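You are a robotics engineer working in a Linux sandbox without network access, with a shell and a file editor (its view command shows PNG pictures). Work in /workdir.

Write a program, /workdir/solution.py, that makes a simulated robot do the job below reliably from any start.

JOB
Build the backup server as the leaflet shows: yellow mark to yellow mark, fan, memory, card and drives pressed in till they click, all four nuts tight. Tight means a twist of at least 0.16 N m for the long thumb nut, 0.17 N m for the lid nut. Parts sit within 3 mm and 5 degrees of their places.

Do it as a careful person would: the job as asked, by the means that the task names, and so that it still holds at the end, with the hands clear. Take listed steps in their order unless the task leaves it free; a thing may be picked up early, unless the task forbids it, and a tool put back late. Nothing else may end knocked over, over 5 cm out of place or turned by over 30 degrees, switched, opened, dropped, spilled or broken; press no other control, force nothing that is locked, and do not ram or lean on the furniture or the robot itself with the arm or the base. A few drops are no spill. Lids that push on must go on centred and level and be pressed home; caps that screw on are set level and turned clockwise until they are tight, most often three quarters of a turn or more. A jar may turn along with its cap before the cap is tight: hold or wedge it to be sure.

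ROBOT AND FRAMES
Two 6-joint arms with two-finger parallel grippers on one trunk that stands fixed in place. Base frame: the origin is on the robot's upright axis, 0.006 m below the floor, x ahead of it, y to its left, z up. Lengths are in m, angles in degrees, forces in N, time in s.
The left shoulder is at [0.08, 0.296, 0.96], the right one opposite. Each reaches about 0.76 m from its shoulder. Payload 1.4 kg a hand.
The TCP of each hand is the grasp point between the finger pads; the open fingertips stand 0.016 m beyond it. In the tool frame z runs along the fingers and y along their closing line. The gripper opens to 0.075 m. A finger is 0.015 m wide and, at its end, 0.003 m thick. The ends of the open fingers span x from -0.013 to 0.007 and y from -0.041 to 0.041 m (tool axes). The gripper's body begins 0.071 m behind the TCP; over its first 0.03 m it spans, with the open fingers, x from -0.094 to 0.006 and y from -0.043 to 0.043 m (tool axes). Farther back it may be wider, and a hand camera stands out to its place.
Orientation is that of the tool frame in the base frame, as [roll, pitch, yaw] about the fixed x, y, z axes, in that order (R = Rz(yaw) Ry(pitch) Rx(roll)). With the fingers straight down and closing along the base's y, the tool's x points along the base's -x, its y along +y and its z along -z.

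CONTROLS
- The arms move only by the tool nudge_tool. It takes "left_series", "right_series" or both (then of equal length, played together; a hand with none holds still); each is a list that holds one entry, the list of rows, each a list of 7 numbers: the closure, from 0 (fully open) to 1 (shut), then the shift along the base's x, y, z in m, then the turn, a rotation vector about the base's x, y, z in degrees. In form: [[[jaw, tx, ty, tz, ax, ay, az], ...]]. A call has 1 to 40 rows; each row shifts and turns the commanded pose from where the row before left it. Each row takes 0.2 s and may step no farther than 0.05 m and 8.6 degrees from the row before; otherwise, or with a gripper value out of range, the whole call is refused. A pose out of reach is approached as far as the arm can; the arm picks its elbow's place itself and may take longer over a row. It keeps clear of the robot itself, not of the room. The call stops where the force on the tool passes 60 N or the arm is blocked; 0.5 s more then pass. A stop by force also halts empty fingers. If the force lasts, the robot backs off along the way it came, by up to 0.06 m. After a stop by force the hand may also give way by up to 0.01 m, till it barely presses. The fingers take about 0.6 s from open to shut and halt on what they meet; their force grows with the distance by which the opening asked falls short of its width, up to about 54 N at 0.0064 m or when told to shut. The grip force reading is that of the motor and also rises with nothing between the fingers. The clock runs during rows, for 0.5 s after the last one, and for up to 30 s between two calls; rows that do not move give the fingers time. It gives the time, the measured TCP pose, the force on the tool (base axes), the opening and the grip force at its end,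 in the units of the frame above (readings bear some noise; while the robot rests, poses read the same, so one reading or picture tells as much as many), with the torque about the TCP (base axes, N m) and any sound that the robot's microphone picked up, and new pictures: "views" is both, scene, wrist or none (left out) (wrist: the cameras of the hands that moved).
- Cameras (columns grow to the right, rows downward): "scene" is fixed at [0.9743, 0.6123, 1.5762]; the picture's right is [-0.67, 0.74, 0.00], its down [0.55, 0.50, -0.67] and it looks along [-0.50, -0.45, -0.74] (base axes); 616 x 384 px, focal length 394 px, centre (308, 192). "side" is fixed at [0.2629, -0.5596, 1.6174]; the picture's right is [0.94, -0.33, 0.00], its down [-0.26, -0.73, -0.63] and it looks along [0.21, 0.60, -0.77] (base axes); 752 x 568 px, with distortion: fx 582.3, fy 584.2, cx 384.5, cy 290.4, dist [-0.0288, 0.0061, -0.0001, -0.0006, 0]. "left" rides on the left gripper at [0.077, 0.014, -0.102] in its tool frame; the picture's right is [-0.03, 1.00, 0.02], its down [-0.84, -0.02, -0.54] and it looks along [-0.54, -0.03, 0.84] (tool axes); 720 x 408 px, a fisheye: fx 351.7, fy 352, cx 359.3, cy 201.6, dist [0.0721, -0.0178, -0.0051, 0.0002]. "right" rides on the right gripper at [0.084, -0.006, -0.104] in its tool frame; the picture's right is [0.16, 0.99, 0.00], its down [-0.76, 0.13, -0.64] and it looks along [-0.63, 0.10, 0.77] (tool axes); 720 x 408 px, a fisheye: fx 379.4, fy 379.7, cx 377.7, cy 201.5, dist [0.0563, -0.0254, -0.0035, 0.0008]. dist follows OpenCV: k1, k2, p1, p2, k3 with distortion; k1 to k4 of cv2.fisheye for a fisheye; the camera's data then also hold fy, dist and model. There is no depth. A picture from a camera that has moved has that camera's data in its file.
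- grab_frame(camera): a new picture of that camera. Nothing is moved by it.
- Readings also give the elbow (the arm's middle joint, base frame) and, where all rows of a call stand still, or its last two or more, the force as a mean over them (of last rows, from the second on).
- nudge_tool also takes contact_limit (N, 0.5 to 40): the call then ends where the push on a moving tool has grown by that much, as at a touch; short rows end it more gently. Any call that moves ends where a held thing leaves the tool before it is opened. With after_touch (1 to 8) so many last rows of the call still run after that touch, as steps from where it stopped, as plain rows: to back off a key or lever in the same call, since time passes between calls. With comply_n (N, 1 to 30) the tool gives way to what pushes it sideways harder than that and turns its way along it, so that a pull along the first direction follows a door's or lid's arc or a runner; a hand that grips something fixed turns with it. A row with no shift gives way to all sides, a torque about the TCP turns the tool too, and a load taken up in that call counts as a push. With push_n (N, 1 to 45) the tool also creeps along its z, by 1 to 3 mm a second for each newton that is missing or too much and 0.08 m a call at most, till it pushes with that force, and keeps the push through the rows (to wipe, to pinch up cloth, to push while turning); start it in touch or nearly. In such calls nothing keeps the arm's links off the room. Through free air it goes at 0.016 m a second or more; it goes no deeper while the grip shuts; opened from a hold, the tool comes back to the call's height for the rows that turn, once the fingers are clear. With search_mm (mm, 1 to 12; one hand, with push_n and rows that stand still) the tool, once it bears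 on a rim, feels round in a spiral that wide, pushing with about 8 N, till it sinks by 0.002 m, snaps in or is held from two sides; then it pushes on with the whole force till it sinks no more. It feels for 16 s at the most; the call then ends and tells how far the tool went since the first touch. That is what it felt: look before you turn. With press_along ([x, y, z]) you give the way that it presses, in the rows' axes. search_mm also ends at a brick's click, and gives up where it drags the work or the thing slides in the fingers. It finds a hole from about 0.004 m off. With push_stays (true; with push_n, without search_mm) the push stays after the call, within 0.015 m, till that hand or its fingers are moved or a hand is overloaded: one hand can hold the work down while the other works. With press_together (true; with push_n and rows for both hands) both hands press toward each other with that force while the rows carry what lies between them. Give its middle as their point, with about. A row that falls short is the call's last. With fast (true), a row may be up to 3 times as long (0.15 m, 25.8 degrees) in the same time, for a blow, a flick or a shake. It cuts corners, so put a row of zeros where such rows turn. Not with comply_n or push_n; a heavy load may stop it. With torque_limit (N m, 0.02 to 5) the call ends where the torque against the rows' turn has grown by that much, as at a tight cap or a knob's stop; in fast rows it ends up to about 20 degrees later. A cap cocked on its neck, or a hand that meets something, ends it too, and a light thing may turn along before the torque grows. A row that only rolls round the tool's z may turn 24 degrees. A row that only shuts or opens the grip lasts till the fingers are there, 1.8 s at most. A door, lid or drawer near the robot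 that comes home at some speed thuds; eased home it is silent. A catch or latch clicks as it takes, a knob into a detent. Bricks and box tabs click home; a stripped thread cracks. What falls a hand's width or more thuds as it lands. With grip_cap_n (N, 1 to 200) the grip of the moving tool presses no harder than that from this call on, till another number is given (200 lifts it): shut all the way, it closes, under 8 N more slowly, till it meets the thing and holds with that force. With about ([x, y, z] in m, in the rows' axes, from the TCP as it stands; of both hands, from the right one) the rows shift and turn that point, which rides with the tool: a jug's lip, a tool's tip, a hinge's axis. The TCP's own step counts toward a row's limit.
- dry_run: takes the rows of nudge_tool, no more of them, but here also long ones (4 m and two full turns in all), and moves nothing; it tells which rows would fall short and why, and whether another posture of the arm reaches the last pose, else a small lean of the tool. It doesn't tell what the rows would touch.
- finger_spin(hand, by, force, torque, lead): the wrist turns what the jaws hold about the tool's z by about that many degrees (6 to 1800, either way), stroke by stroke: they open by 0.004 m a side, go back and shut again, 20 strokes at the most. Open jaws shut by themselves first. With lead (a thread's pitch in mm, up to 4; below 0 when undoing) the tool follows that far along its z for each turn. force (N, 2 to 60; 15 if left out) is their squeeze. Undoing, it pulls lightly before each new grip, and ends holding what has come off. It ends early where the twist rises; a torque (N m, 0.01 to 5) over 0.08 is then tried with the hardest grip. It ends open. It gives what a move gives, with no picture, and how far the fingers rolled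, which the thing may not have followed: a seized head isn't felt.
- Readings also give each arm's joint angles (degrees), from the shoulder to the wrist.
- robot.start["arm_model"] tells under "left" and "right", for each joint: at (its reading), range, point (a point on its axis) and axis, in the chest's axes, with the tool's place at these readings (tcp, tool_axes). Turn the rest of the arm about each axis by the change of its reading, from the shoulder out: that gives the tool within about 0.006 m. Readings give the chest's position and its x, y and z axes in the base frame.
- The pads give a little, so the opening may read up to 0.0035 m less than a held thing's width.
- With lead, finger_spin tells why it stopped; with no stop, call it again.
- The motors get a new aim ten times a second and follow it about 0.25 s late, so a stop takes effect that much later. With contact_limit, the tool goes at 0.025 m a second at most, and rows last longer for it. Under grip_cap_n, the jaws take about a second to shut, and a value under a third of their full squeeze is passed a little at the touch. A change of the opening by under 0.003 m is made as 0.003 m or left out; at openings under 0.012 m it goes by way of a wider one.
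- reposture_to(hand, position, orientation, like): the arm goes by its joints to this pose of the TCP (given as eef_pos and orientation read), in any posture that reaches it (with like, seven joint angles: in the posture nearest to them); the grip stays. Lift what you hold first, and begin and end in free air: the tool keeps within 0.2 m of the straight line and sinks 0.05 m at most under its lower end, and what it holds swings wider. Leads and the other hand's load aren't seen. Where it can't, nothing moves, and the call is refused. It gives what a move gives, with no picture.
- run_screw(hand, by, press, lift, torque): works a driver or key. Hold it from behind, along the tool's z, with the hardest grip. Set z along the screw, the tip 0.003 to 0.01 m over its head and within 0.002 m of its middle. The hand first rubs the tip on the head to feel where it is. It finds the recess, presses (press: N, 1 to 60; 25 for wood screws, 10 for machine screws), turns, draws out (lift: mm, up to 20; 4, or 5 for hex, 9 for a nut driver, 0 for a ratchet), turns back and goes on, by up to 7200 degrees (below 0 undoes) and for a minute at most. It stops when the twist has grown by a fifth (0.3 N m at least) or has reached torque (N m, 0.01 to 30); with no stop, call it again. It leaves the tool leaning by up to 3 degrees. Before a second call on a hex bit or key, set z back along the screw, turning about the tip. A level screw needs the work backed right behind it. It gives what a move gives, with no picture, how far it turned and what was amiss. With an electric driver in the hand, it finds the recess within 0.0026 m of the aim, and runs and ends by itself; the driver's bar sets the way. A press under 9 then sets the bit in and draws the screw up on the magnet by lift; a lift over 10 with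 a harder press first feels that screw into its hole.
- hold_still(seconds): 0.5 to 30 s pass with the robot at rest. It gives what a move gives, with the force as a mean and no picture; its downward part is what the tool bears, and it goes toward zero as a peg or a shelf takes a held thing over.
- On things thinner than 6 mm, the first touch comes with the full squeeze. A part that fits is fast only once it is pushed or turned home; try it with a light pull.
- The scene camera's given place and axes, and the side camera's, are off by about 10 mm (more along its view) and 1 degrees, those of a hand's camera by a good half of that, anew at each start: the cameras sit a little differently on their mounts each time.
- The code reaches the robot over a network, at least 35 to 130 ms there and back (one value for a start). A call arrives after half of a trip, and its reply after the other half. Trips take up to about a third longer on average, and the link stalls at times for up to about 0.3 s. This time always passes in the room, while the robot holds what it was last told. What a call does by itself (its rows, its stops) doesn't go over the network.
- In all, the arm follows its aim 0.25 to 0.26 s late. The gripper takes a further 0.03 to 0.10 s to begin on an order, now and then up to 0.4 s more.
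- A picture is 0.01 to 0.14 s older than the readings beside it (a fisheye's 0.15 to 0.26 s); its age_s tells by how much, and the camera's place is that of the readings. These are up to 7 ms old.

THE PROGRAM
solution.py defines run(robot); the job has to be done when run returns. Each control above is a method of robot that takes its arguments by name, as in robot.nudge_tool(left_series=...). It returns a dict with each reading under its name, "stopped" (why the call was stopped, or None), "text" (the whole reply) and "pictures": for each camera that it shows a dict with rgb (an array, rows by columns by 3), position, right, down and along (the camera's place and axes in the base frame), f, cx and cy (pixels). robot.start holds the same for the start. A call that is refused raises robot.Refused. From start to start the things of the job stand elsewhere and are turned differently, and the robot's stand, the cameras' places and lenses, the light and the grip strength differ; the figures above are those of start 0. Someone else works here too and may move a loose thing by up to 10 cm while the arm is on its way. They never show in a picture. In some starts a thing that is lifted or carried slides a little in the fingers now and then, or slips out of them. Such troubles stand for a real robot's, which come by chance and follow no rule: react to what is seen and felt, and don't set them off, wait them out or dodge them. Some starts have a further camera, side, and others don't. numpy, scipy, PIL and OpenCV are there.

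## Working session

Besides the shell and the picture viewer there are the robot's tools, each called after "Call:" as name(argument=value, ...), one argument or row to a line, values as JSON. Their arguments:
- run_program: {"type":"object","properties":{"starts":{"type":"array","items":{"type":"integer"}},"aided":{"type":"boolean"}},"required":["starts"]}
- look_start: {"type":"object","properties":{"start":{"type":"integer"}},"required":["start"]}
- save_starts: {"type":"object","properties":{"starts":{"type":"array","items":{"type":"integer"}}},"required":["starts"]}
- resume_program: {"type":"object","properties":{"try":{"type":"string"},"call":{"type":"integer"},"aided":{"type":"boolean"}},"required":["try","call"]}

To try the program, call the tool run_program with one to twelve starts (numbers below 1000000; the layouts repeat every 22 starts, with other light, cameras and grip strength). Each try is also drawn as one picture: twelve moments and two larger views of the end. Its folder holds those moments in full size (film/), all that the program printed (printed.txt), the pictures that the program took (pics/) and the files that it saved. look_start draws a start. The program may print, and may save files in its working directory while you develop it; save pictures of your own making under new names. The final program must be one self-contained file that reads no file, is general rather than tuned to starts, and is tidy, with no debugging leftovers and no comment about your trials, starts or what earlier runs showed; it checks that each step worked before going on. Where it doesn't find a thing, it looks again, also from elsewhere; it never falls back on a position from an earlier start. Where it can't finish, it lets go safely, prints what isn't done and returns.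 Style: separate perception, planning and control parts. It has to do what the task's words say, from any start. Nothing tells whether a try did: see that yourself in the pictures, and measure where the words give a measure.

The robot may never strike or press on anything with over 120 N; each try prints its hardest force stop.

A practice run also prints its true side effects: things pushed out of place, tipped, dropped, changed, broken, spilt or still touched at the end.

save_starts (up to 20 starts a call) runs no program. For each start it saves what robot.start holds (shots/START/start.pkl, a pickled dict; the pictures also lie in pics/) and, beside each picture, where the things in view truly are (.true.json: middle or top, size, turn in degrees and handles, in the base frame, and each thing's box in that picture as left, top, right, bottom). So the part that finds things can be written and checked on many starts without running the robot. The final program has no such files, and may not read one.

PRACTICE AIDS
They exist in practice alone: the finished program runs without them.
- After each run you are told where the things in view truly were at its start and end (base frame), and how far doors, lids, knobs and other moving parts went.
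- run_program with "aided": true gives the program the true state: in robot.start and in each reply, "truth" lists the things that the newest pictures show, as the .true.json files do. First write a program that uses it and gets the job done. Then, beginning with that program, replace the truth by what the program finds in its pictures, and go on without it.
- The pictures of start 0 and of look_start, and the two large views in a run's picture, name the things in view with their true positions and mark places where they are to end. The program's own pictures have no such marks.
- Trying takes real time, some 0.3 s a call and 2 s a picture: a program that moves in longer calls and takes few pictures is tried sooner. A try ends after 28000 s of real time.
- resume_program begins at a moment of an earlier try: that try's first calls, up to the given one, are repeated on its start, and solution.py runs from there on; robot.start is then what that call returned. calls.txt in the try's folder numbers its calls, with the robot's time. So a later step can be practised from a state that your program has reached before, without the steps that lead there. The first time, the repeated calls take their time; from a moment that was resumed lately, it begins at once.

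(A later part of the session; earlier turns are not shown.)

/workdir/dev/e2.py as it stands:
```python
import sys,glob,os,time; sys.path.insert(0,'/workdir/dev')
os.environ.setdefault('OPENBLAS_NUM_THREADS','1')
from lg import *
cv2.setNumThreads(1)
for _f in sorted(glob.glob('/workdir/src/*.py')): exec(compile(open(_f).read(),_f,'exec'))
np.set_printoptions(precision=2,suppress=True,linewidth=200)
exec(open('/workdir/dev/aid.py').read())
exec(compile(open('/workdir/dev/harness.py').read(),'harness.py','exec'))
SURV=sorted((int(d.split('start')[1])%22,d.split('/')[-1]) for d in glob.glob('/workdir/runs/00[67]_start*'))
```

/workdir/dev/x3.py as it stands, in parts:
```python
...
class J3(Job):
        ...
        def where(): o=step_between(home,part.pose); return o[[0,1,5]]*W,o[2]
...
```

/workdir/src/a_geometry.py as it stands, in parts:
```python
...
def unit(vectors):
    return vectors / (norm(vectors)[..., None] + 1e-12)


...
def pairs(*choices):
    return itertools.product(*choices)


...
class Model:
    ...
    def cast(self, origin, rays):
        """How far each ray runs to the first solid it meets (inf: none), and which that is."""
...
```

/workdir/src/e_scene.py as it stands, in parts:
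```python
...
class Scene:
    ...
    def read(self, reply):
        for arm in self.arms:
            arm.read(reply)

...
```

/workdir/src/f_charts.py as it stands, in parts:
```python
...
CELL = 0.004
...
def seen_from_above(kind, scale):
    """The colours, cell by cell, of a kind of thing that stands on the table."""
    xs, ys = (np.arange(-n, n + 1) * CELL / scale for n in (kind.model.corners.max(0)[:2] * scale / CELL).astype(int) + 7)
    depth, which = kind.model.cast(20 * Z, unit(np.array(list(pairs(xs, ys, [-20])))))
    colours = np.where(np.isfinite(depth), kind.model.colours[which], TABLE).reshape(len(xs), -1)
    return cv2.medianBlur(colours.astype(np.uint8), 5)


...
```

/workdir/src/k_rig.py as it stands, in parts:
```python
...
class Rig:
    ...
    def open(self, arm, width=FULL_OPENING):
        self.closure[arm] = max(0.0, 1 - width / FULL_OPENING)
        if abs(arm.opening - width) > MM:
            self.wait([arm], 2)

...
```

```bash
cd /workdir; cat src/e_scene.py src/f_charts.py src/g_survey.py; cat dev/ac.py
```

```text
# =============================================================================
# Perception: keeping track of the scene
# =============================================================================

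TABLE_TOP = Model([box((100, 1100), 900, (-30, 0), TABLE)], spacing=500)
LEAFLET = Model([box((x, x + 50), 215, (0, min(x + 55, 285)), WHITE) for x in range(0, 350, 50)], spacing=500)
ON_TABLE, IN_SEAT, IN_FINGERS = doubt((10, 10, 0), (0, 0, 4)), doubt(3, 4), doubt((3, 0.3, 3), (0.6, 5, 0.4))


class Scene:
    """The arms, the table and the things of the job, kept up to date from readings and pictures."""

    def __init__(self, start):
        self.belief = Belief()
        self.arms = [Arm(self.belief, name, start) for name in ('left', 'right')]
        self.size = Numbers(self.belief, [1.0], [0.045])
        self.table = Node(self.belief, None, shift(z=0.74), doubt((0, 0, 12), 0))
        self.frame = Thing(self.belief, FRAME, self.size)
        self.board = Thing(self.belief, PARTS_BOARD, self.size)
        self.lid_board = Thing(self.belief, LID_BOARD, Numbers(self.belief, [1.0], [0.045]))
        self.parts = [Thing(self.belief, seat.kind, self.size) for seat in SEATS]
        self.things = [self.frame, self.board, self.lid_board] + self.parts
        self.sink, self.lid = (part for part in self.parts if part.kind in (SINK, LID))
        self.edge, self.leaflet = np.eye(4), shift(2)

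    @property
    def scale(self):
        return self.size.values[0]

    def read(self, reply):
        for arm in self.arms:
            arm.read(reply)

    def other(self, arm):
        return self.arms[arm is self.arms[0]]

    def bodies(self, without=()):
        """The table and what is known to be on it or in the hands."""
        things = [thing for thing in self.things if thing.found and thing not in without]
        return [thing.body() for thing in things] + [self.leaflet_body(), Body(TABLE_TOP, self.table.pose, 1.0)]

    def leaflet_body(self):
        return Body(LEAFLET, self.table.pose @ self.leaflet, 1.0)

    def overhang(self, points):
        """How far points lie beyond the table's near edge."""
        return (self.edge[:3, 3] - points) @ self.edge[:3, 0]

    def ground(self, points, without=()):
        """The height of the topmost known surface over or under each point."""
        eye = np.array([0.5, 0, 20])
        rays = unit(points - eye)
        depth = cast([body._replace(pose=shift(*-eye) @ body.pose) for body in self.bodies(without)], rays)[0]
        return np.maximum(eye[2] + depth * rays[:, 2], self.table.pose[2, 3])

    def clashes(self, thing):
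        """Whether a thing would take up much of the same room as one of the other parts."""
        def share_inside(a, b):
            points = carry(inverse(b.pose) @ a.pose, a.kind.model.skin * a.scale) / b.scale
            return np.mean(b.kind.model.distance(points, 0.01) < 2 * MM)

        others = [part for part in self.parts if part.found and part is not thing]
        return any(max(share_inside(thing, part), share_inside(part, thing)) > 0.3 for part in others)

    def seat_pose(self, seat):
        return self.frame.pose @ shift(*np.array(seat.place) * MM * self.scale)


class Sight:
    """A picture just taken by an arm's camera, to be compared with the scene."""

    def __init__(self, scene, arm, picture):
        self.scene, self.arm, self.view = scene, arm, View(picture)

    def as_seen(self, bodies):
        to_camera = inverse(self.arm.camera.pose)
        return [body._replace(pose=to_camera @ body.pose) for body in bodies]

    @property
    def hands(self):
        return self.as_seen([arm.body() for arm in self.scene.arms])

    @cached_property
    def past_hands(self):
        """The picture, blanked where the hands are in the way."""
        return np.where(self.view.covered(self.hands)[..., None], np.float32(np.nan), self.view.image)

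    def expected(self, stride):
        """The depth and the colour that the known things would give the picture."""
        rays = self.view.rays(self.view.grid(stride))
        depth, colours = cast(self.as_seen(self.scene.bodies()) + self.hands, rays.reshape(-1, 3))[:2]
        return depth.astype(np.float32).reshape(rays.shape[:2]), colours.reshape(rays.shape[:2])

    def relative(self, node, scaled):
        """A node's pose in the camera's axes, and how its look changes with each unknown."""
        camera, origin = self.arm.camera, node.pose[:3, 3]
        pose = inverse(camera.pose) @ node.pose
        slopes = step_axes(camera.pose).T @ (node.slopes(origin) - camera.slopes(origin))
        if scaled:
            slopes[:3, node.size.slots] = -pose[:3, 3:] / node.scale
        return pose, slopes

    def believe(self, node, fit, error, scaled=True):
        """Takes a fit into the belief; the error is that of the model."""
        scale = node.scale if scaled else 1

        def measure():
            pose, slopes = self.relative(node, scaled)
            pose[:3, 3] *= scale / node.scale if scaled else 1
            return step_between(pose, fit.pose), slopes

        information = fit.information @ inverse(np.eye(6) + error @ fit.information)
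        self.scene.belief.fuse(measure, information, rounds=3 if norm(measure()[0][:3]) > 4 * MM else 1)

    def fit_fingers(self):
        """Learns how the camera sits on the hand."""
        error = doubt(0.4, 0.15)
        covariance = self.scene.belief.doubt(self.relative(self.arm.tool, False)[1]) + error
        hand, = self.as_seen([self.arm.body()])
        start = rough_fit(self.view, hand, [], self.view.image, covariance)
        fit = fine_fit(self.view, hand._replace(pose=start), [], hand.pose, covariance)
        if fit.score > 0.65:
            self.believe(self.arm.tool, fit, error, scaled=False)
        return fit

    def model_error(self, thing):
        """How far a fit may be off because edges lie a little otherwise than modelled: most of all in depth."""
        middle, radius = carry(inverse(self.arm.camera.pose), thing.middle), thing.kind.model.radius
        blur = (0.2 * MM + 0.0007 * norm(middle)) / radius
        return doubt(0.2, np.degrees(0.6 * blur)) + np.pad(np.outer(middle, middle) * blur ** 2, (0, 3))

    def fit(self, thing, leeway=None):
        """Looks for a thing near where it is believed to be, or a leeway (its parent's axes) farther."""
        covariance = self.scene.belief.doubt(self.relative(thing, True)[1]) + doubt(0.3, 0.2)
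        if leeway is not None:
            axes = step_axes(inverse(self.arm.camera.pose) @ thing.base)
            covariance = covariance + axes @ leeway @ axes.T
        body, *others = self.as_seen([thing.body()] + self.scene.bodies(without=[thing]))
        start = rough_fit(self.view, body, others, self.past_hands, covariance)
        return fine_fit(self.view, body._replace(pose=start), others + self.hands, body.pose, covariance + self.model_error(thing))

    def take(self, thing, fit):
        """Believes a fit that is good enough, and tells whether it was."""
        if fit.score > 0.5:
            self.believe(thing, fit, self.model_error(thing))
        return fit.score > 0.5


def track(sights, thing):
    """Brings a thing's pose up to date, and tells whether it was seen. It may have slid on what bears it."""
    scene = sights[0].scene
    leeway = {scene.frame: IN_SEAT, **{arm.tool: IN_FINGERS for arm in scene.arms}}.get(thing.parent, ON_TABLE)

    def gain(sight):
        fit, moved = sight.fit(thing), sight.fit(thing, leeway)
        return (moved.score - max(fit.score, 0.53)) * (moved.count > max(0.7 * fit.count, 25))

    if max(map(gain, sights)) > 0.07:
        thing.loosen(leeway)
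    return any([sight.take(thing, sight.fit(thing)) for sight in sights])


# =============================================================================
# Perception: charts of the table, drawn from many pictures
# =============================================================================

# For each colour of the palette the mean and the spread of its tone: the logarithms of its brightness,
# of red against green and of yellow against blue, counted from the grey of the fingers.
TONES, TONE_SPREADS = np.hsplit(np.array([
    (-0.45, 0.0, -0.02, 0.3, 0.07, 0.1), (-0.2, -0.75, 0.0, 0.3, 0.27, 0.15), (0.45, 0.12, 1.5, 0.3, 0.1, 0.6),
    (0.4, 0.15, 0.85, 0.3, 0.08, 0.25), (0.05, 0.24, 0.95, 0.35, 0.11, 0.3), (0.05, -0.02, 0.0, 0.38, 0.07, 0.1),
    (0.85, -0.05, -0.02, 0.33, 0.07, 0.1), (-0.45, 1.15, 0.7, 0.35, 0.35, 0.35), (-0.1, -0.43, -0.8, 0.4, 0.25, 0.28),
    (0.4, 0.1, -0.35, 0.35, 0.1, 0.16), (0.6, -0.07, -0.1, 0.38, 0.07, 0.1), (0.0, 0.0, 0.0, 0.43, 0.05, 0.07),
    (0.35, 0.19, 0.45, 0.4, 0.07, 0.11), (0.2, -0.17, -0.24, 0.4, 0.05, 0.06), (0.3, 0.0, 0.1, 0.8, 0.3, 0.4)], np.float32), 2)
TONE_AXES = np.array([(1 / 3, 1 / 3, 1 / 3), (1, -1, 0), (0.5, 0.5, -1)], np.float32)
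COARSE = 3
CELL = 0.004
CHART = np.stack(np.meshgrid(np.arange(0.1, 0.93, CELL), np.arange(-0.7, 0.7, CELL), 0, indexing='ij'), -1)[:, :, 0]


def tones_of(view):
    coarse = cv2.resize(view.rgb, tuple(view.size // COARSE), interpolation=cv2.INTER_AREA)
    return np.log(coarse + np.float32(10)) @ TONE_AXES.T


def blurred(image, width):
    return np.atleast_3d(cv2.GaussianBlur(image.astype(np.float32), (0, 0), width, borderType=cv2.BORDER_REPLICATE))


def relief(tones):
    """The ways in which tones stand out from those around them, all of about the same strength."""
    change = (tones - blurred(tones, 3)) * np.float32([1, 2, 1.5])
    return change / (norm(change)[..., None] + np.float32(0.12))


def seen_from_above(kind, scale):
    """The colours, cell by cell, of a kind of thing that stands on the table."""
    xs, ys = (np.arange(-n, n + 1) * CELL / scale for n in (kind.model.corners.max(0)[:2] * scale / CELL).astype(int) + 7)
    depth, which = kind.model.cast(20 * Z, unit(np.array(list(pairs(xs, ys, [-20])))))
    colours = np.where(np.isfinite(depth), kind.model.colours[which], TABLE).reshape(len(xs), -1)
    return cv2.medianBlur(colours.astype(np.uint8), 5)


class TopView:
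    """The table and the flat things on it, as most pictures agree they look from above."""

    def __init__(self, survey, indices=None):
        layers = []
        for sight in survey.sights(indices):
            pixels = sight.view.project(carry(inverse(sight.arm.camera.pose) @ survey.scene.table.pose, CHART + 0.007 * Z))
            hidden = sight.view.covered(sight.hands)[::COARSE, ::COARSE, None]
            tones = np.where(hidden, np.float32(np.nan), tones_of(sight.view) - survey.greys[sight.arm])
            layers.append(sample(tones, (pixels + 0.5) / COARSE - 0.5, np.nan))
        layers = np.sort(layers, axis=0)
        median = np.take_along_axis(layers, np.isfinite(layers).sum(0, keepdims=True) // 2, 0)[0]
        self.relief = relief(np.where(np.isnan(median), TONES[TABLE], median))

    def match(self, colours, yaws, allowed):
        """The pose on the table, at an allowed cell, at which a pattern of colours shows best."""
        pattern, size, best = relief(TONES[colours]), int(np.hypot(*colours.shape)) | 1, (-np.inf, None)
        for yaw in yaws:
            middle = (np.array(colours.shape[::-1]) - 1) / 2
            warp = cv2.getRotationMatrix2D(tuple(middle), float(yaw), 1)
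            warp[:, 2] += size // 2 - middle
            kernel = cv2.warpAffine(pattern, warp, (size, size))
            scores = sum(cv2.filter2D(self.relief[..., k], -1, kernel[..., k], borderType=cv2.BORDER_CONSTANT) for k in range(3))
            cell = np.unravel_index((scores * allowed).argmax(), scores.shape)
            if scores[cell] > best[0]:
                best = scores[cell], shift(*CHART[cell]) @ turn(Z, yaw)
        return best[1]

    def explain(self, thing):
        """Wipes out what a thing that has been found accounts for."""
        half = thing.kind.model.corners.max(0) * thing.scale + 1.5 * CELL
        self.relief[(abs(carry(inverse(thing.pose), CHART + thing.pose[2, 3] * Z)) < half)[..., :2].all(-1)] = 0


@lru_cache(maxsize=None)
def colour_spots(kind):
    """Points on a kind of thing, from its middle, with the direction from which each shows and its colour."""
    random, rows = np.random.default_rng(0), []
    for direction in unit(random.standard_normal((60, 3))):
        aims = random.uniform(kind.model.corners.min(0), kind.model.corners.max(0), (100, 3)) - kind.model.middle
        rays = unit(aims - direction)
        depth, which = kind.model.cast(kind.model.middle + direction, rays)
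        rows += [(direction + rays[k] * depth[k], direction, kind.model.colours[which[k]]) for k in np.flatnonzero(depth < 2)]
    order = random.permutation(len(rows))
    return [np.array(column)[order] for column in zip(*rows)]


def unexplained(tones, colours):
    """How much (0 to 255) each pixel shows of each colour, other than those expected there in the light at hand."""
    misses, backdrop = tones - TONES[colours], np.isin(colours, (TABLE, WOOD))[..., None]
    light, means = np.zeros(3, np.float32), TONES.copy()
    for width in 3, 1.5, 1:
        weights = backdrop * np.exp(-np.square((misses - light) / (width * np.float32([0.5, 0.1, 0.14]))).sum(-1, keepdims=True))
        on_table = weights * (colours == TABLE)[..., None]
        tint = (on_table * (misses - light)).sum((0, 1)) / (on_table.sum() + 50) * (0.5, 1, 1)
        misses[colours == TABLE] -= tint
        means[TABLE] += tint
        light = blurred(weights * misses, 10) / (blurred(weights, 10) + 0.02)
    squares = sum(np.square(((tones - light)[..., k, None] - means[:, k]) / TONE_SPREADS[:, k]) for k in range(3))
    seen = 1 / (np.square(np.square(1 + squares / 6)) * np.sqrt(TONE_SPREADS.prod(1)))
    expected = cv2.dilate(np.eye(len(TONES), dtype=np.uint8)[colours], None)
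    rivals = 3 * (seen * expected).max(-1, keepdims=True) + 0.25 * seen.max(-1, keepdims=True)
    return (255 * np.clip((seen / (seen + rivals) - 0.25) / 0.55, 0, 1)).astype(np.uint8)


def likely_cells(kind, evidence, allowed):
    """The cells round the few places where a kind's colours gather in a patch of its size."""
    colours, counts = np.unique(colour_spots(kind)[2], return_counts=True)
    size = 0.35 * kind.model.radius / CELL
    patches = blurred(evidence[..., colours], size) - 0.7 * blurred(evidence[..., colours], 3 * size)
    strength = np.exp(np.average(np.log(np.maximum(patches, 1)), -1, np.sqrt(counts))) * allowed
    cells = np.zeros_like(allowed)
    for _ in range(5):
        apart = norm(CHART - CHART[np.unravel_index(strength.argmax(), strength.shape)])
        cells |= apart < CELL * (size + 2)
        strength *= apart > CELL * (1.5 * size + 3)
    return np.argwhere(cells & allowed)


class ColourChart:
    """For each place above the table, how much of each colour shows there that the known things don't explain."""

    LEVELS = 20

    def __init__(self, survey, allowed):
        self.scene = scene = survey.scene
        total = np.zeros((self.LEVELS, allowed.sum(), len(TONES)), np.uint16)
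        count = np.ones(total.shape[:2] + (1,), np.uint16)
        for sight in survey.sights():
            depth, colours = sight.expected(COARSE)
            evidence, depth = unexplained(tones_of(sight.view) - survey.greys[sight.arm], colours), cv2.erode(depth, None)
            for level in range(self.LEVELS):
                seen = carry(inverse(sight.arm.camera.pose) @ scene.table.pose @ shift(z=level * CELL), CHART[allowed])
                pixels = sight.view.project(seen)
                cells = np.flatnonzero(sight.view.inside(pixels))
                columns, rows = (pixels[cells] / COARSE).astype(int).T
                free = norm(seen[cells]) < depth[rows, columns] + 0.02
                total[level, cells[free]] += evidence[rows[free], columns[free]]
                count[level, cells[free]] += 1
        self.volume = np.zeros((self.LEVELS,) + allowed.shape + (len(TONES),), np.uint8)
        self.volume[:, allowed] = total // count
        self.allowed = allowed

    def guesses(self, thing, most):
        """The poses, unlike each other and best first, at which a thing's colours show, each with how well."""
        kind, scene, rows = thing.kind, self.scene, []
        spots, directions, colours = colour_spots(kind)
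        cells = likely_cells(kind, self.volume.max(0), self.allowed)
        places = CHART[tuple(cells.T)] + scene.table.pose[:3, 3]
        floors = np.minimum(scene.ground(places, [part for part in scene.parts if part.kind is not LID]) - places[:, 2], 0.02)
        for way in kind.ways_to_lie:
            heights = floors - carry(way, kind.model.corners - kind.model.middle)[:, 2].min() * thing.scale
            total, weight = 0.0, 0.0
            for colour in np.unique(colours):
                own = carry(way, spots[(colours == colour) & (directions @ way[2, :3] > 0.5)]) * thing.scale
                if len(own) >= 15:
                    x, y, z = np.rint(np.c_[cells, heights / CELL].T[..., None] + own[:60].T[:, None] / CELL).astype(int)
                    shown = self.volume.ravel()[np.ravel_multi_index((z, x, y, colour), self.volume.shape, 'clip')].mean(1)
                    total, weight = total + len(own) ** 0.4 * np.log(shown / 255 + 0.03), weight + len(own) ** 0.4
            scores = np.exp(total / weight) * (1 if way[2, 2] > 0.9 else 0.85)
            rows += [(scores[k], shift(*places[k] + heights[k] * Z) @ way) for k in np.argsort(-scores)[:60]]
        chosen = []
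        for score, pose in sorted(rows, key=lambda row: -row[0]):
            alike = [other for _, other in chosen if other[2, :3] @ pose[2, :3] > 0.9]
            near = [other for other in alike if norm((pose - other)[:2, 3]) < 0.3 * kind.model.radius + 3 * CELL]
            if len(alike) < (most if pose[2, 2] > 0.9 else most // 2) and all(kind.apart(pose, other) > 25 for other in near):
                chosen.append((score, pose))
        return [(score, pose @ shift(*-kind.model.middle * thing.scale)) for score, pose in chosen]

    def explain(self, thing):
        """Wipes out what a thing that has been found accounts for."""
        near = norm((CHART - thing.middle)[..., :2]) < thing.kind.model.radius + 0.01
        for level, layer in enumerate(self.volume):
            points = carry(inverse(thing.pose) @ self.scene.table.pose, CHART[near] + level * CELL * Z) / thing.scale
            layer[near] *= thing.kind.model.distance(points, 0.01)[:, None] > 0.007


# =============================================================================
# Perception: finding the things, first on the charts and then by their edges
# =============================================================================

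class Survey:
    """Pictures of the table from many sides; the last reply must be the robot's latest."""

    def __init__(self, scene, replies):
        self.scene = scene
        self.shots = list(pairs(replies, scene.arms))
        greys = {arm: [] for arm in scene.arms}
        for sight in self.sights():
            fingers = sight.view.covered(sight.as_seen([sight.arm.body()]))[::COARSE, ::COARSE]
            greys[sight.arm].append(tones_of(sight.view)[fingers])
        self.greys = {arm: np.median(np.vstack(tones), axis=0) for arm, tones in greys.items()}
        self.masks = [(sight.view, inverse(sight.arm.camera.pose), sight.view.covered(sight.hands)) for sight in self.sights()]

    def sights(self, indices=None):
        """Takes the arms back, in thought, to each picture in turn."""
        for index in range(len(self.shots)) if indices is None else indices:
            reply, arm = self.shots[index]
            self.scene.read(reply)
            yield Sight(self.scene, arm, reply['pictures'][arm.name])
        self.scene.read(self.shots[-1][0])

    def best_views(self, thing):
        """The pictures that show a thing, those first that show it largest and whole."""
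        points, merits = carry(thing.pose, thing.kind.model.points[:60] * thing.scale), []
        for view, to_camera, hidden in self.masks:
            pixels = view.project(carry(to_camera, points))
            columns, rows = pixels[view.inside(pixels, 8)].astype(int).T
            share = np.sum(~hidden[rows, columns]) / len(points)
            merits.append((share > 0.35) * share ** 2 / norm(carry(to_camera, thing.middle)))
        return np.argsort(merits)[::-1][:np.count_nonzero(merits)]

    def follow(self, thing, pose, leeway, most):
        """Fits a thing to the pictures, from a guess on and the best fits first, and tells how well that went."""
        thing.put(self.scene.table, pose, leeway)
        scores = dict.fromkeys(self.best_views(thing)[:most], 0.0)
        left, bar = list(scores), 0.78
        while left and bar > 0.49:
            for sight, index in zip(self.sights(tuple(left)), tuple(left)):
                fit = sight.fit(thing)
                scores[index] = fit.score * (fit.count > 20 and fit.share > 0.2)
                if scores[index] > bar and sight.take(thing, fit):
                    left.remove(index)
            bar = min(bar - 0.09, max(scores.values()) - 0.01)
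        return sum(sorted(scores.values())[-3:]) / np.clip(np.count_nonzero(list(scores.values())) + 0.4, 1, 3)

    def away_from(self, things, distance):
        """The cells of the chart that lie on the table, within reach, and not near the middles of these things."""
        cells = (self.scene.overhang(CHART) < 0) & (norm((abs(CHART) - self.scene.arms[0].linkage.root)[..., :2]) < 0.78)
        for thing in things:
            cells &= (norm((CHART - thing.middle)[..., :2]) > distance) | (not thing.found)
        return cells

    def find_flat(self, top, thing, allowed, leeway, most=None):
        pose = top.match(seen_from_above(thing.kind, thing.scale), range(0, 360 // len(thing.kind.twins), 4), allowed)
        score = self.follow(thing, self.scene.table.pose @ pose @ shift(z=0.006 * (thing.kind is LID)), leeway, most)
        top.explain(thing)
        return score

    def find_frame(self):
        """Finds the frame in single pictures, as they don't agree before it has shown how the arms truly stand."""
        frame, leeway, greens = self.scene.frame, doubt((12, 12, 0), (0, 0, 3)), []
        for sight in self.sights():
            sight.fit_fingers()
            greens.append(np.sum((tones_of(sight.view) - self.greys[sight.arm]) @ (0, 1, -0.5) < -0.45))
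        scores = {}
        for index in np.argsort(greens)[:-7:-1]:
            if max(scores.values(), default=0) < 0.72:
                with self.scene.belief.on_trial():
                    scores[index] = self.find_flat(TopView(self, [index]), frame, self.away_from([], 0), leeway, 7)
        if max(scores.values()) > 0.55:
            self.find_flat(TopView(self, [max(scores, key=scores.get)]), frame, self.away_from([], 0), leeway)

    def find_workplace(self):
        """Finds the table's edge, the leaflet, the lid and the boards round the frame."""
        scene, frame, lid = self.scene, self.scene.frame, self.scene.lid
        top = TopView(self)
        top.explain(frame)
        nearer = norm(CHART) < norm(frame.pose[:2, 3]) - 0.08
        scene.edge = top.match(np.repeat([[WOOD] * 251, [TABLE] * 251], 6, axis=0), np.arange(-60, 60, 0.7), nearer)
        back, aside, _ = np.moveaxis((CHART - frame.middle) @ scene.edge[:3, :3], -1, 0)
        yaws = heading(scene.edge[:, 0]) + np.arange(-24, 25, 3)
        scene.leaflet = top.match(np.repeat([[TABLE] * 91, [WHITE] * 91], 8, axis=0), yaws, (back > 0.1) & (abs(aside) < 0.2))
        self.find_lid(top)
        for board, other in (scene.board, lid), (scene.lid_board, scene.board):
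            self.find_flat(top, board, self.away_from([frame, other], 0.2) & (scene.overhang(CHART) < -0.1), ON_TABLE)

    def find_lid(self, top):
        if self.find_flat(top, self.scene.lid, self.away_from([], 0), doubt((8, 8, 3), (1.5, 1.5, 3))) < 0.6:
            self.scene.lid.parent = None

    def find_part(self, chart, part):
        """Tries a part at the chart's guesses, and keeps the best if it is good enough."""
        leeway, best, where = doubt((4, 4, 3), (5, 5, 9)), 0.66, None
        for colour_score, pose in chart.guesses(part, 6):
            odds = 0.4 * colour_score + 0.04 * (pose[2, 2] - 1)
            if best < 0.88 + odds and colour_score > 0.08:
                with self.scene.belief.on_trial():
                    score = self.follow(part, pose, leeway, 3) + odds
                    if score > best and not self.scene.clashes(part):
                        best, where = score, part.pose
        if where is not None:
            self.follow(part, where, leeway / 4, 6)
            chart.explain(part)

    def find_parts(self):
        """Looks for all the parts whose places aren't known."""
        scene = self.scene
        if not scene.lid.found:
            self.find_lid(TopView(self))
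        chart = ColourChart(self, self.away_from([], 0))
        for part in sorted(scene.parts, key=lambda part: (part.kind in (SINK, FAN), -part.kind.model.radius)):
            if not part.found and part is not scene.lid:
                self.find_part(chart, part)
from e2 import *
exec(open('logs.py').read().split('D.o=[]')[0])
D.tr=[]
@wrap(Survey,'follow')
def _(s,go,thing,pose,lw,most):
    r=go(); D.tr.append((thing,most,r,thing.pose,thing.middle)); return r
@wrap(ColourChart,'guesses')
def _(s,go,thing,*a):
    r=go(); D.g[thing]=r; D.chart=s; return r
@wrap(TopView,'match')
def _(s,go,*a): D.top=s; return go()
def err(sc,th,pose,mid,T,ref):
    G=true_poses([t for t in T if t['name']=='server frame'][0],FRAME,1)[0]@inverse(sc.frame.pose); pose=G@pose; mid=carry(G,mid)
    c=[t for t in T if t['name'].endswith(th.kind.name)]; t=min(c,key=lambda t:norm(mid-t['centre'])); d=norm((mid-t['centre'])[:2])*1e3
    R=[x for x in ref.things if x.kind is th.kind and x.found and norm(x.middle-t['centre'])<.025]
    return d,th.kind.apart(pose,R[0].pose if R and t['tilt']>3 else turn(Z,t['yaw']))
def one(f):
    L,ref=pickle.load(open(f,'rb')); T=all_truth([(0,r) for r in L]); t0=time.process_time(); D.tr=[]; D.g={}
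    sc=Scene(L[0]); S=Survey(sc,L); S.find_frame(); S.find_workplace(); t1=time.process_time()
    if os.environ.get('W')!='1': S.find_parts()
    o='%s cpu %.0f+%.0f'%(f[-7:-4],t1-t0,time.process_time()-t1); st={}
    for th in sc.things:
        if not any(t[0] is th for t in D.tr) and th not in D.g: continue
        D.g.setdefault(th,[(0,th.pose)])
        d,a=err(sc,th,th.pose,th.middle,T,ref) if th.found else (999,0)
        if d>12+8*(th is sc.lid_board) or a>9:
            o+='\n   %s %.0fmm %.0f° | '%(th.kind.name,d,a)+' '.join('%.2f:%.0f/%.0f'%(r,*err(sc,th,p,m,T,ref)) for t,n,r,p,m in D.tr if t is th)[:50]+' | g '+' '.join('%.2f:%.0f/%.0f'%(r,*err(sc,th,p,carry(p,th.kind.model.middle),T,ref)) for r,p in D.g[th][:3])
        else: st.setdefault(th.kind.name,[]).append((d,a,max(r for t,n,r,_,_ in D.tr if t is th),D.g[th][0][0],sum(t[0] is th for t in D.tr)))
    pickle.dump(sc,open('/workdir/surv/found_%s.sc'%f[-7:-4],'wb'))
    im=(100+100*D.top.relief@inverse(TONE_AXES).T).clip(0,255).astype(np.uint8); px=lambda P:((P[:,1::-1]-CHART[0,0,1::-1])/CELL).astype(np.int32)
    im[abs(sc.overhang(CHART))<.002]=255,0,0
    for b in sc.bodies()[:-1]: cv2.polylines(im,[cv2.convexHull(px(carry(b.pose,b.model.corners*b.scale)))],True,(255,255,0))
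    return o,st,im[::-1,::-1].copy()
if __name__=='__main__':
    from multiprocessing import Pool
    fs=sorted(f for a in sys.argv[1:] for f in glob.glob('/workdir/surv/%s.pkl'%a)); ST={}; ims=[]
    with Pool(2) as p:
        for o,st,im in p.imap(one,fs):
            print(o,end='\n' if '\n' in o else '; ',flush=True); ims.append(im)
            for k,v in st.items(): ST.setdefault(k,[]).extend(v)
    print()
    for k,v in ST.items(): v=np.array(v); print('%-15s'%k,len(v),'d %.1f a %.1f/%.1f fit %.2f/%.2f col %.2f/%.2f n %.1f'%(v[:,0].mean(),v[:,1].mean(),v[:,1].max(),v[:,2].mean(),v[:,2].min(),v[:,3].mean(),v[:,3].min(),v[:,4].mean()))
    mont(ims,4,labels=[f[-7:-4] for f in fs],g=1)
```

```bash
cd /workdir; cat src/h_paths.py src/i_grasps.py src/j_frame.py
```

```text
# =============================================================================
# Planning: room for the hands, and ways between poses
# =============================================================================

class Setback(Exception):
    """A step has not worked, or can't be done as things stand."""


FULL_OPENING = 0.075
FINGER_REACH = 16 * MM
NEAR = 0.025
TRUNK = Body(Model([box((-200, 125), 240, (0, 1050), ROOM)], spacing=500), np.eye(4), 1.0)


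@lru_cache(maxsize=None)
def hand_spheres(arm, opening):
    """Spheres (x, y, z, radius) that fill the hand at an opening in mm, swollen away from the fingertips."""
    edges = hand_model(arm.side, opening).points / MM
    tips = edges[:, 2] > -8
    rows = [(*point, 0) for point in np.vstack([thinned(edges[tips], 5), thinned(edges[~tips], 12)])]
    filling = ((-5, 3, -5, 3), (-6, 5, -20, 5), (-22, 3, -20, 3), (-5, 9, -36, 8), (-22, 6, -36, 5),
               (-38, 4, -40, 3), (-4, 13, -54, 11), (-20, 13, -56, 9), (-3, 12, -71, 12))
    rows += [(x, a * (y + opening / 2), z, radius) for (x, y, z, radius), a in pairs(filling, SIDES)]
    rows += [(x, y, -82, 12) for x, y in pairs(np.linspace(-85, -2, 6), np.linspace(-34, 34, 5))]
    rows += [(-44, 0, z, radius) for z, radius in ((-120, 48), (-165, 42), (-200, 42))]
    lens = carry(arm.camera.local, [(a * 0.012, 0, -0.014) for a in SIDES]) / MM
    rows += [(*point, 22) for point in lens] + [(x, 0, -120, 20) for x in (20, 50)]
    rows = np.array(rows) * MM
    rows[:, 3] += 0.04 * np.minimum(FINGER_REACH - rows[:, 2], 0.1)
    return rows


def placed(spheres, poses):
    """The spheres carried to each of the poses."""
    result = np.empty((len(poses),) + spheres.shape, np.float32)
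    result[..., :3], result[..., 3] = carry(poses, spheres[:, :3]), spheres[:, 3]
    return result


def skin_spheres(thing, pose=np.eye(4)):
    return np.pad(carry(pose, thing.kind.model.skin * thing.scale), ((0, 0), (0, 1)))


def arm_spheres(arm, angles, opening):
    """Spheres that fill the forearm and the hand with its load, for each row of angles."""
    poses, joints = arm.linkage.forward(angles + arm.linkage.offsets.values)
    shares = np.linspace(0, 1, 6)[:, None]
    forearm = joints[2, 0, :, None] * shares + joints[3, 0, :, None] * (1 - shares)
    spheres = [hand_spheres(arm, round(opening / MM))] + ([skin_spheres(arm.load, arm.load.local)] if arm.load else [])
    return np.concatenate([placed(np.vstack(spheres), arm.linkage.pose_at(angles)),
                           np.pad(forearm, ((0, 0), (0, 0), (0, 1)), constant_values=0.045)], 1)


def taken_by(arm):
    return arm_spheres(arm, arm.linkage.angles[None], arm.opening)[0]


def gaps(spheres, bodies):
    """For each row of spheres its least gap to the bodies, up to NEAR."""
    flat = spheres.reshape(-1, 4)
    result = np.full(len(flat), NEAR)
    bottoms = flat[:, 2] - flat[:, 3]
    for model, pose, scale in bodies:
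        corners = carry(pose, model.corners * scale)
        low, high = corners.min(0) - NEAR, corners.max(0) + NEAR
        near = np.flatnonzero(bottoms < high[2])
        x, y, _, radii = flat[near].T
        near = near[(x + radii > low[0]) & (x - radii < high[0]) & (y + radii > low[1]) & (y - radii < high[1])]
        if len(near):
            radii = flat[near, 3]
            apart = model.distance(carry(inverse(pose), flat[near, :3]) / scale, (NEAR + radii.max()) / scale)
            result[near] = np.minimum(result[near], apart * scale - radii)
    return result.reshape(spheres.shape[:2]).min(1)


def sphere_gaps(rows, others):
    """For each row of spheres its least gap to those of the other arm, up to NEAR; thick parts count as thicker."""
    def close_to(spheres, group):
        low, high = (group[:, :3] - group[:, 3:]).min(0), (group[:, :3] + group[:, 3:]).max(0)
        return spheres[(np.maximum(low - spheres[:, :3], spheres[:, :3] - high) < spheres[:, 3:] + NEAR).all(1)]

    result, others = np.full(len(rows), NEAR), others * (1, 1, 1, 1.35)
    for index, row in enumerate(rows * (1, 1, 1, 1.35)):
        mine, theirs = close_to(row, others)[:, None], close_to(others, row)
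        result[index] = (norm(mine[..., :3] - theirs[:, :3]) - mine[..., 3] - theirs[:, 3]).min(initial=NEAR)
    return result


def hand_gaps(arm, poses, openings, bodies):
    """The least gap between the hand and the bodies at each pose, with its opening."""
    openings = np.broadcast_to(np.round(np.minimum(openings, FULL_OPENING) / MM).astype(int), len(poses))
    result = np.zeros(len(poses))
    for opening in np.unique(openings):
        chosen = np.flatnonzero(openings == opening)
        for batch in np.array_split(chosen, 1 + len(chosen) // 400):
            result[batch] = gaps(placed(hand_spheres(arm, opening), poses[batch]), bodies)
    return result


def strain(arm, poses, reserve=1.0):
    """A cost that grows near the joints' limits; it is infinite where less than the reserve is left."""
    angles = arm.linkage.angles_for(poses)
    slack = np.minimum(angles - JOINT_LOW, JOINT_HIGH - angles) / (3, 3, 10, 2.5, 4, 4)
    return np.where(slack.min(-1) >= reserve, np.exp(0.5 - 0.5 * np.maximum(slack, 0)).sum(-1), np.inf)


def outward(arm, point):
    """The level direction from the arm's root to a point."""
    return unit((point - arm.linkage.root) * (1, 1, 0))


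def polar_pose(arm, inward, radius, height, tilt=0, lean=0, roll=0):
    """A tool pose by its bearing and distance from the arm's root, mirrored for the left arm."""
    mirror = -arm.side
    place = shift(*arm.linkage.root[:2], height) @ turn(Z, mirror * inward) @ shift(radius)
    return place @ turn(Y, -tilt) @ turn(X, mirror * lean) @ turn(Z, mirror * roll) @ turn(Y, 180)


def raised(arm, pose, height):
    """The pose that much higher, tilted or drawn in as little as the arm needs to get there."""
    away = outward(arm, pose[:3, 3])
    choices = sorted(pairs((0, 6, -6, 12, -12, 20, -20, 35), (0, 0.015, 0.04, 0.09)), key=lambda c: abs(c[0]) + 400 * c[1])
    for tilt, pull in choices:
        result = shift(*Z * height - away * pull) @ turned_about(pose, pose[:3, 3], np.cross(away, Z), tilt)
        if np.isfinite(strain(arm, result)):
            return result
    return pose


def joint_line(arm, start, end, stride):
    """Angles from start (left out) to end, in steps that move the hand by about the stride."""
    steps = steps_through(arm.linkage.forward(np.linspace(start, end, 7))[0])
    count = int(6 * max(norm(steps[:, :3]).max(), 0.2 * norm(steps[:, 3:]).max()) / stride) + 1
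    return np.linspace(start, end, count + 1)[1:]


def route(scene, arm, goal, opening):
    """Joint angles to pass through, so that the tool comes to the goal without touching anything."""
    if not np.isfinite(strain(arm, goal, 0)):
        raise Setback(f'the {arm.name} arm cannot reach that far')
    neighbour, opening = taken_by(scene.other(arm)), max(opening, arm.opening)
    bodies = scene.bodies(without=[arm.load]) + [TRUNK]
    heights = 0.03, 0.06, 0.1, 0.15, 0.21
    sides = [[end] + [raised(arm, end, height) for height in heights] for end in (arm.linkage.pose, goal)]
    stops = arm.linkage.angles_for(np.array(sides[0] + sides[1]))
    first, last = 0, len(sides[0])
    stops[first] = arm.linkage.angles
    drawn_in = (stops[first] + stops[last]) / 2
    drawn_in[1:4] = arm.linkage.angles_for(polar_pose(arm, 0, 0.28, 0.98))[1:4]
    stops = np.vstack([stops, drawn_in])
    places = arm.linkage.pose_at(stops)[:, :3, 3]

    def room(angles):
        spheres = arm_spheres(arm, angles, opening)
        return np.minimum(gaps(spheres, bodies), sphere_gaps(spheres, neighbour))

    at_ends = room(stops[[first, last]])

    @lru_cache(maxsize=None)
    def shortfall(a, b):
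        if a == b:
            return 0.0
        angles = joint_line(arm, stops[a], stops[b], 0.018)
        from_ends = norm(arm.linkage.pose_at(angles)[:, None, :3, 3] - places[[first, last]])
        return (np.minimum(0.02, (at_ends + 0.2 * from_ends).min(1) - 2 * MM) - room(angles)).max()

    ways = [(first, a, via, b, last) for a, b in pairs(range(last), range(last, 2 * last)) for via in (a, 2 * last)]
    ways.sort(key=lambda way: norm(np.diff(places[list(way)], axis=0)).sum())
    for allowance in 0, 0.005, 0.011:
        for way in ways:
            if all(shortfall(way[k], way[k + 1]) <= allowance for k in (0, 3, 1, 2)):
                return stops[list(dict.fromkeys(way))]
    raise Setback(f'the {arm.name} arm finds no free way')


def vantages(scene, arm, points, elevations, distances):
    """Tool poses, best first, from which the arm's camera sees the points, and from another side than the other's."""
    other, middle = scene.other(arm), points.mean(0)
    bearings = turn(Z, np.arange(0, 360, 20))[:, None] @ turn(Y, 90 + np.array(elevations)) @ turn(Z, -90)
    eyes = (shift(*middle) @ bearings.reshape(-1, 1, 4, 4) @ np.array([shift(z=-d) for d in distances])).reshape(-1, 4, 4)
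    bodies, seen = scene.bodies(without=[arm.load]), 0.0
    for point in points:
        blockers = [body._replace(pose=shift(*-point) @ body.pose) for body in bodies + [other.body()]]
        seen = seen + np.isinf(cast(blockers, unit(eyes[:, :3, 3] - point))[0]) / len(points)
    alike = eyes[:, :3, 2] @ unit(middle - other.camera.pose[:3, 3])
    costs = 2 * np.square(alike) - 2 * np.log(seen + 0.05) + 15 * norm(eyes[:, :3, 3] - middle)
    tools = eyes[:, None] @ turn(Z, np.arange(0, 360, 30)) @ turn(X, -18) @ inverse(arm.camera.local)
    costs, tools = (costs[:, None] + 0.5 * strain(arm, tools)).ravel(), tools.reshape(-1, 4, 4)
    neighbour = taken_by(other) + (0, 0, -0.015, 0.005)
    order = np.argsort(costs)[:np.isfinite(costs).sum()]
    for batch in np.array_split(order, 1 + len(order) // 40):
        spheres = arm_spheres(arm, arm.linkage.angles_for(tools[batch]), FULL_OPENING)
        for index in np.flatnonzero(gaps(spheres, bodies + [TRUNK]) > 0.02):
            if sphere_gaps(spheres[index][None], neighbour)[0] > 0.02:
                yield tools[batch[index]]


# =============================================================================
# Planning: grasps
# =============================================================================

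# Tool poses in a thing's axes, the widths between the fingers, and how much worse than the best each is.
Grasps = namedtuple('Grasps', 'poses widths costs')
Hold = namedtuple('Hold', 'arm pose width')
APPROACH = 0.035
PICK_SPREAD, RELEASE_SPREAD = 0.016, 0.007


@lru_cache(maxsize=None)
def grasps_of(arm, kind, scale):
    """All the ways in which the hand can close on a kind of thing."""
    rows = []
    for (middle, width, line, bites, cost), sign, lean in pairs(kind.pinches, SIDES, range(-180, 180, 10)):
        along = turn(line, lean)[:3, :3] @ (-X if line is Z else -Z)
        for rank, bite in enumerate(bites):
            pose = shift(*np.array(middle) * scale * MM + along * (bite * MM - FINGER_REACH))
            pose[:3, :3] = np.array([np.cross(sign * line, along), sign * line, along]).T
            if sign > 0 or not kind.round:
                rows.append((pose, width * scale * MM, cost + 0.5 * rank))
    poses, widths, costs = map(np.array, zip(*rows))
    body = [Body(kind.model, np.eye(4), scale)]
    free = hand_gaps(arm, poses, widths + 3 * MM, body) > -0.5 * MM
    for back in 0.5 * APPROACH, APPROACH:
        free &= hand_gaps(arm, poses @ shift(z=-back), widths + PICK_SPREAD, body) > 0
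    return Grasps(poses[free], widths[free], costs[free])


def holding_costs(arm, poses, openings, bodies, rise, squeeze=0.0):
    """How awkward tool poses (any array of them) are to come to, to close or open at, and to rise from."""
    costs = strain(arm, poses) + 0.3 * strain(arm, poses @ shift(z=-APPROACH), 0.3) + 0.3 * strain(arm, shift(z=rise) @ poses, 0.3)
    openings = np.broadcast_to(openings, costs.shape)
    for back in 0, 0.7 * APPROACH:
        open_ = np.isfinite(costs)
        gap = hand_gaps(arm, poses[open_] @ shift(z=-back), openings[open_], bodies) + squeeze
        costs[open_] += np.where(gap > 0, np.exp(-np.maximum(gap, 0) / (4 * MM)), np.inf)
    return costs


def slant(poses):
    """How far the fingers are from pointing straight down, in degrees."""
    return np.degrees(np.arccos(np.clip(-poses[..., 2, 2], -1, 1)))


def grasps_for(arm, thing):
    return grasps_of(arm, thing.kind, round(thing.scale * 50) / 50)


def twins_of(thing):
    """The turns that leave a thing as it is; a round one's begin where its y is level."""
    up = thing.pose[2, :3]
    return thing.kind.twins @ turn(Z, heading(up) if thing.kind.round else 0)


def pick_costs(scene, arm, part):
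    """For each grasp the cost of taking the part from where it lies, and the tool's pose in the part's axes."""
    grasps, bodies = grasps_for(arm, part), scene.bodies(without=[part])
    costs, poses = np.full(len(grasps.costs), np.inf), grasps.poses.copy()
    for wedge in 0, 8, -8, 16, -16, 24, -24:
        extra = 0.6 * (wedge / 8) ** 2
        if costs.min() > extra + 1.5:
            pads = shift(z=6 * MM)
            trials = twins_of(part)[:, None] @ grasps.poses @ pads @ turn(X, wedge) @ inverse(pads)
            found = holding_costs(arm, part.pose @ trials, grasps.widths + PICK_SPREAD, bodies, 0.02) + extra
            found += np.square(slant(part.pose @ trials) / 60)
            better = found.min(0) < costs
            costs[better], poses[better] = found.min(0)[better], trials[found.argmin(0), range(len(costs))][better]
    return costs + grasps.costs, poses


def seat_costs(scene, arm, part, seat, poses, widths):
    """For each twin of the part and each grasp the cost of putting the part into the seat."""
    tools = scene.seat_pose(seat) @ part.kind.twins[:, None] @ poses
    bodies = scene.bodies(without=[part])
    costs = holding_costs(arm, tools, widths + RELEASE_SPREAD, bodies, (seat.depth + 10) * MM, 3 * MM)
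    return costs + np.square(slant(tools) / 16)


def widest_stroke(scene, nut, seat):
    """The hold on a nut, and the falling angles about its stud, with which a hand can turn it farthest at a go."""
    bodies, pinch = scene.bodies(without=[nut]), nut.kind.pinches[0]
    angles, options = np.arange(720, 0, -15), []
    for arm, lean in pairs(scene.arms, (0, 8, 16)):
        tips = (pinch.middle[2] * scene.scale - pinch.bites[0]) * MM
        hold = Hold(arm, shift(z=tips) @ turn(Y, 180 - lean) @ shift(z=-FINGER_REACH), pinch.width * scene.scale * MM)
        poses = scene.seat_pose(seat) @ turn(Z, angles) @ hold.pose
        costs = holding_costs(arm, poses, hold.width + PICK_SPREAD, bodies, 0.01)
        for first, last in itertools.combinations(range(len(angles)), 2):
            options.append((costs[first:last + 1].sum() / 3 - (last - first), hold, angles[first:last + 1]))
    cost, hold, angles = min(options, key=lambda option: option[0])
    if not np.isfinite(cost):
        raise Setback(f'no hand can turn the {nut.kind.name}')
    return hold, angles


def touch_on(scene, part, seat):
    """The hold in which shut fingertips stand best on the top of a part, crosswise if it is narrow."""
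    top = shift(z=part.kind.model.corners[:, 2].max() * scene.scale)
    poses = top @ turn(Z, range(0, 360, 15))[:, None] @ turn(Y, range(150, 211, 10)) @ shift(z=-FINGER_REACH)
    poses, bodies = poses.reshape(-1, 4, 4), scene.bodies(without=[part])
    costs = np.array([holding_costs(arm, part.pose @ poses, 0.0, bodies, 0.02) for arm in scene.arms])
    costs += np.square(slant(poses) / 12) + 2 * np.square(poses[:, :3, 0] @ unit(np.array(seat.slot, float)))
    if not np.isfinite(costs.min()):
        raise Setback(f'no hand gets to the top of the {part.kind.name}')
    side, index = np.unravel_index(costs.argmin(), costs.shape)
    return Hold(scene.arms[side], poses[index], 0.0)


# =============================================================================
# Planning: where the frame has to stand
# =============================================================================

def footprint_gaps(thing, poses, bodies):
    spheres = skin_spheres(thing)
    low, high = spheres.min(0), spheres.max(0)
    rim = (np.minimum(spheres - low, high - spheres)[:, :2].min(1) < MM) & (spheres[:, 2] < 6 * MM)
    return gaps(placed(spheres[rim], poses), bodies)


def building_costs(scene, poses):
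    """How awkward the whole build is with the frame at each of these poses."""
    total = np.zeros(len(poses))
    for seat, part in zip(SEATS, scene.parts):
        best = np.full(len(poses), 25.0)
        for arm in scene.arms:
            grasps = grasps_for(arm, part)
            picks = np.minimum(pick_costs(scene, arm, part)[0], 6) if part.found and not part.kind.round else 0 * grasps.costs
            good = (slant(grasps.poses) < 35) & (grasps.costs < 0.4)
            tools = shift(*np.array(seat.place) * MM * scene.scale) @ part.kind.twins[::3 if part.kind.round else 1, None]
            tools = poses[:, None, None] @ (shift(z=0.02) @ tools @ grasps.poses[good])
            costs = 2 * strain(arm, tools) + np.square(slant(tools) / 16) + picks[good]
            best = np.minimum(best, costs.min((1, 2)))
        total += best
    return total


def frame_way(scene):
    """Poses through which the frame can slide to where the arms reach its seats best."""
    frame = scene.frame
    fixed = [scene.board.body()] + scene.fixed_bodies()

    def moved(xs, ys, turns):
        steps = np.array([(x, y, 0, 0, 0, np.radians(angle)) for x, y, angle in pairs(xs, ys, turns)])
        poses = np.array([stepped(frame.pose, step) for step in steps])
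        return poses, footprint_gaps(frame, poses, fixed), norm(steps * (1, 1, 0, 0, 0, 0.15))

    def first_reached(start, poses, costs):
        needed = min(footprint_gaps(frame, start[None], fixed)[0] - MM, 8 * MM)
        for index in np.argsort(costs):
            if footprint_gaps(frame, between(start, poses[index], 12), fixed).min() > needed:
                return poses[index]
        return start

    poses, room, length = moved(np.arange(-0.04, 0.011, 0.01), np.arange(-0.04, 0.041, 0.01), range(-24, 25, 4))
    freed = first_reached(frame.pose, poses, 0.1 * length - room)
    x, y = frame.pose[:2, 3]
    poses, room, length = moved(np.arange(0.32, 0.57, 0.02) - x, np.arange(-0.16, 0.21, 0.015) - y, range(-42, 43, 6))
    free = (room > 0.01) & (scene.overhang(poses) < 0.02)
    poses, length = poses[free], length[free]
    return [frame.pose, freed, first_reached(freed, poses, building_costs(scene, poses) + 8 * length)]


def post_grasps(scene, way):
    """For each arm the tool's pose, in the frame's axes, in which it can hold a post all along the way."""
    bodies, options = scene.bodies(without=[scene.frame]), []
    for arm in scene.arms:
        grasps = grasps_for(arm, scene.frame)
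        poses = grasps.poses.copy()
        poses[:, :2, 3] *= scene.scale / (round(scene.scale * 50) / 50)
        costs = holding_costs(arm, np.array(way)[:, None] @ poses, 0.04, bodies, 0.03).max(0)
        costs += np.square((slant(poses) - 20) / 35)
        options.append([(costs[k], poses[k]) for k in np.argsort(costs)[:40] if np.isfinite(costs[k])])

    def cost(choice):
        (left_cost, left), (right_cost, right) = choice
        return left_cost + right_cost + 10 * abs((way[0] @ (left + right))[1, 3] / 2 - way[0][1, 3])

    for choice in sorted(pairs(*options), key=cost):
        grasps = {arm: pose for arm, (_, pose) in zip(scene.arms, choice)}
        if norm(step_between(*grasps.values())[:3]) > 0.1:
            left, right = (arm_spheres(arm, arm.linkage.angles_for(way @ pose), 0.04) for arm, pose in grasps.items())
            if min(sphere_gaps(a[None], b)[0] for a, b in zip(left, right)) >= NEAR:
                return grasps
    raise Setback('the posts of the frame are out of reach')
```

```bash
cd /workdir; python - <<'E'
import re
p='src/f_charts.py'; s=open(p).read()
a=s.index('def seen_from_above'); b=s.index('class TopView')
s=s[:a]+'''def seen_from_above(kind, scale):
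    """The colours, cell by cell, of a kind of thing that stands on the table; narrow gaps in black close."""
    xs, ys = (np.arange(-n, n + 1) * CELL / scale for n in (kind.model.corners.max(0)[:2] * scale / CELL).astype(int) + 7)
    depth, which = kind.model.cast(20 * Z, unit(np.array(list(pairs(xs, ys, [-20])))))
    colours = np.where(np.isfinite(depth), kind.model.colours[which], TABLE).reshape(len(xs), -1)
    return cv2.medianBlur(cv2.morphologyEx(colours.astype(np.uint8), cv2.MORPH_OPEN, np.ones((5, 1))), 5)


'''+s[b:]
open(p,'w').write(s)
E
cd dev; rm -f ../v/a.png; W=1 python ac.py '*' > /tmp/o.txt 2>&1; cat /tmp/o.txt
```

```text
a00 cpu 9+0; a01 cpu 10+0; a02 cpu 10+0
   parts board 551mm 83° | 0.51:551/83 | g 0.00:551/83
   lid board 620mm 83° | 0.60:620/83 | g 0.00:620/83
   server lid 999mm 0° | 0.49:592/90 | g 0.00:592/90
a03 cpu 10+0; a04 cpu 9+0; a05 cpu 9+0; a06 cpu 10+0; a07 cpu 9+0; a08 cpu 10+0; a09 cpu 10+0; a10 cpu 9+0; a11 cpu 9+0; a12 cpu 9+0; a13 cpu 10+0; a14 cpu 9+0
   server lid 999mm 0° | 0.00:416/80 | g 0.00:416/80
a15 cpu 10+0; a16 cpu 9+0
   lid board 76mm 89° | 0.74:76/89 | g 0.00:76/89
a17 cpu 9+0; a18 cpu 9+0; a19 cpu 10+0; a20 cpu 8+0; a21 cpu 9+0; b01 cpu 9+0; b03 cpu 9+0; b08 cpu 9+0; b09 cpu 10+0; b11 cpu 9+0; b15 cpu 9+0; b32 cpu 9+0; b41 cpu 8+0; 
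server frame    30 d 0.0 a 0.0/0.0 fit 0.81/0.76 col 0.00/0.00 n 2.0
parts board     29 d 2.1 a 0.4/0.9 fit 0.87/0.76 col 0.00/0.00 n 1.0
lid board       28 d 7.7 a 0.5/2.4 fit 0.81/0.00 col 0.00/0.00 n 1.0
server lid      28 d 2.7 a 0.5/1.0 fit 0.99/0.96 col 0.00/0.00 n 1.0
```

```bash
cd /workdir/dev; rm -f ../v/a.png; W=1 python ac.py a02 a14 a16 a05 > /tmp/o.txt 2>&1; ls -la ../v/a.png
```

```text
-rw-r--r-- 1 agent agent 537307 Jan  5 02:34 ../v/a.png
```

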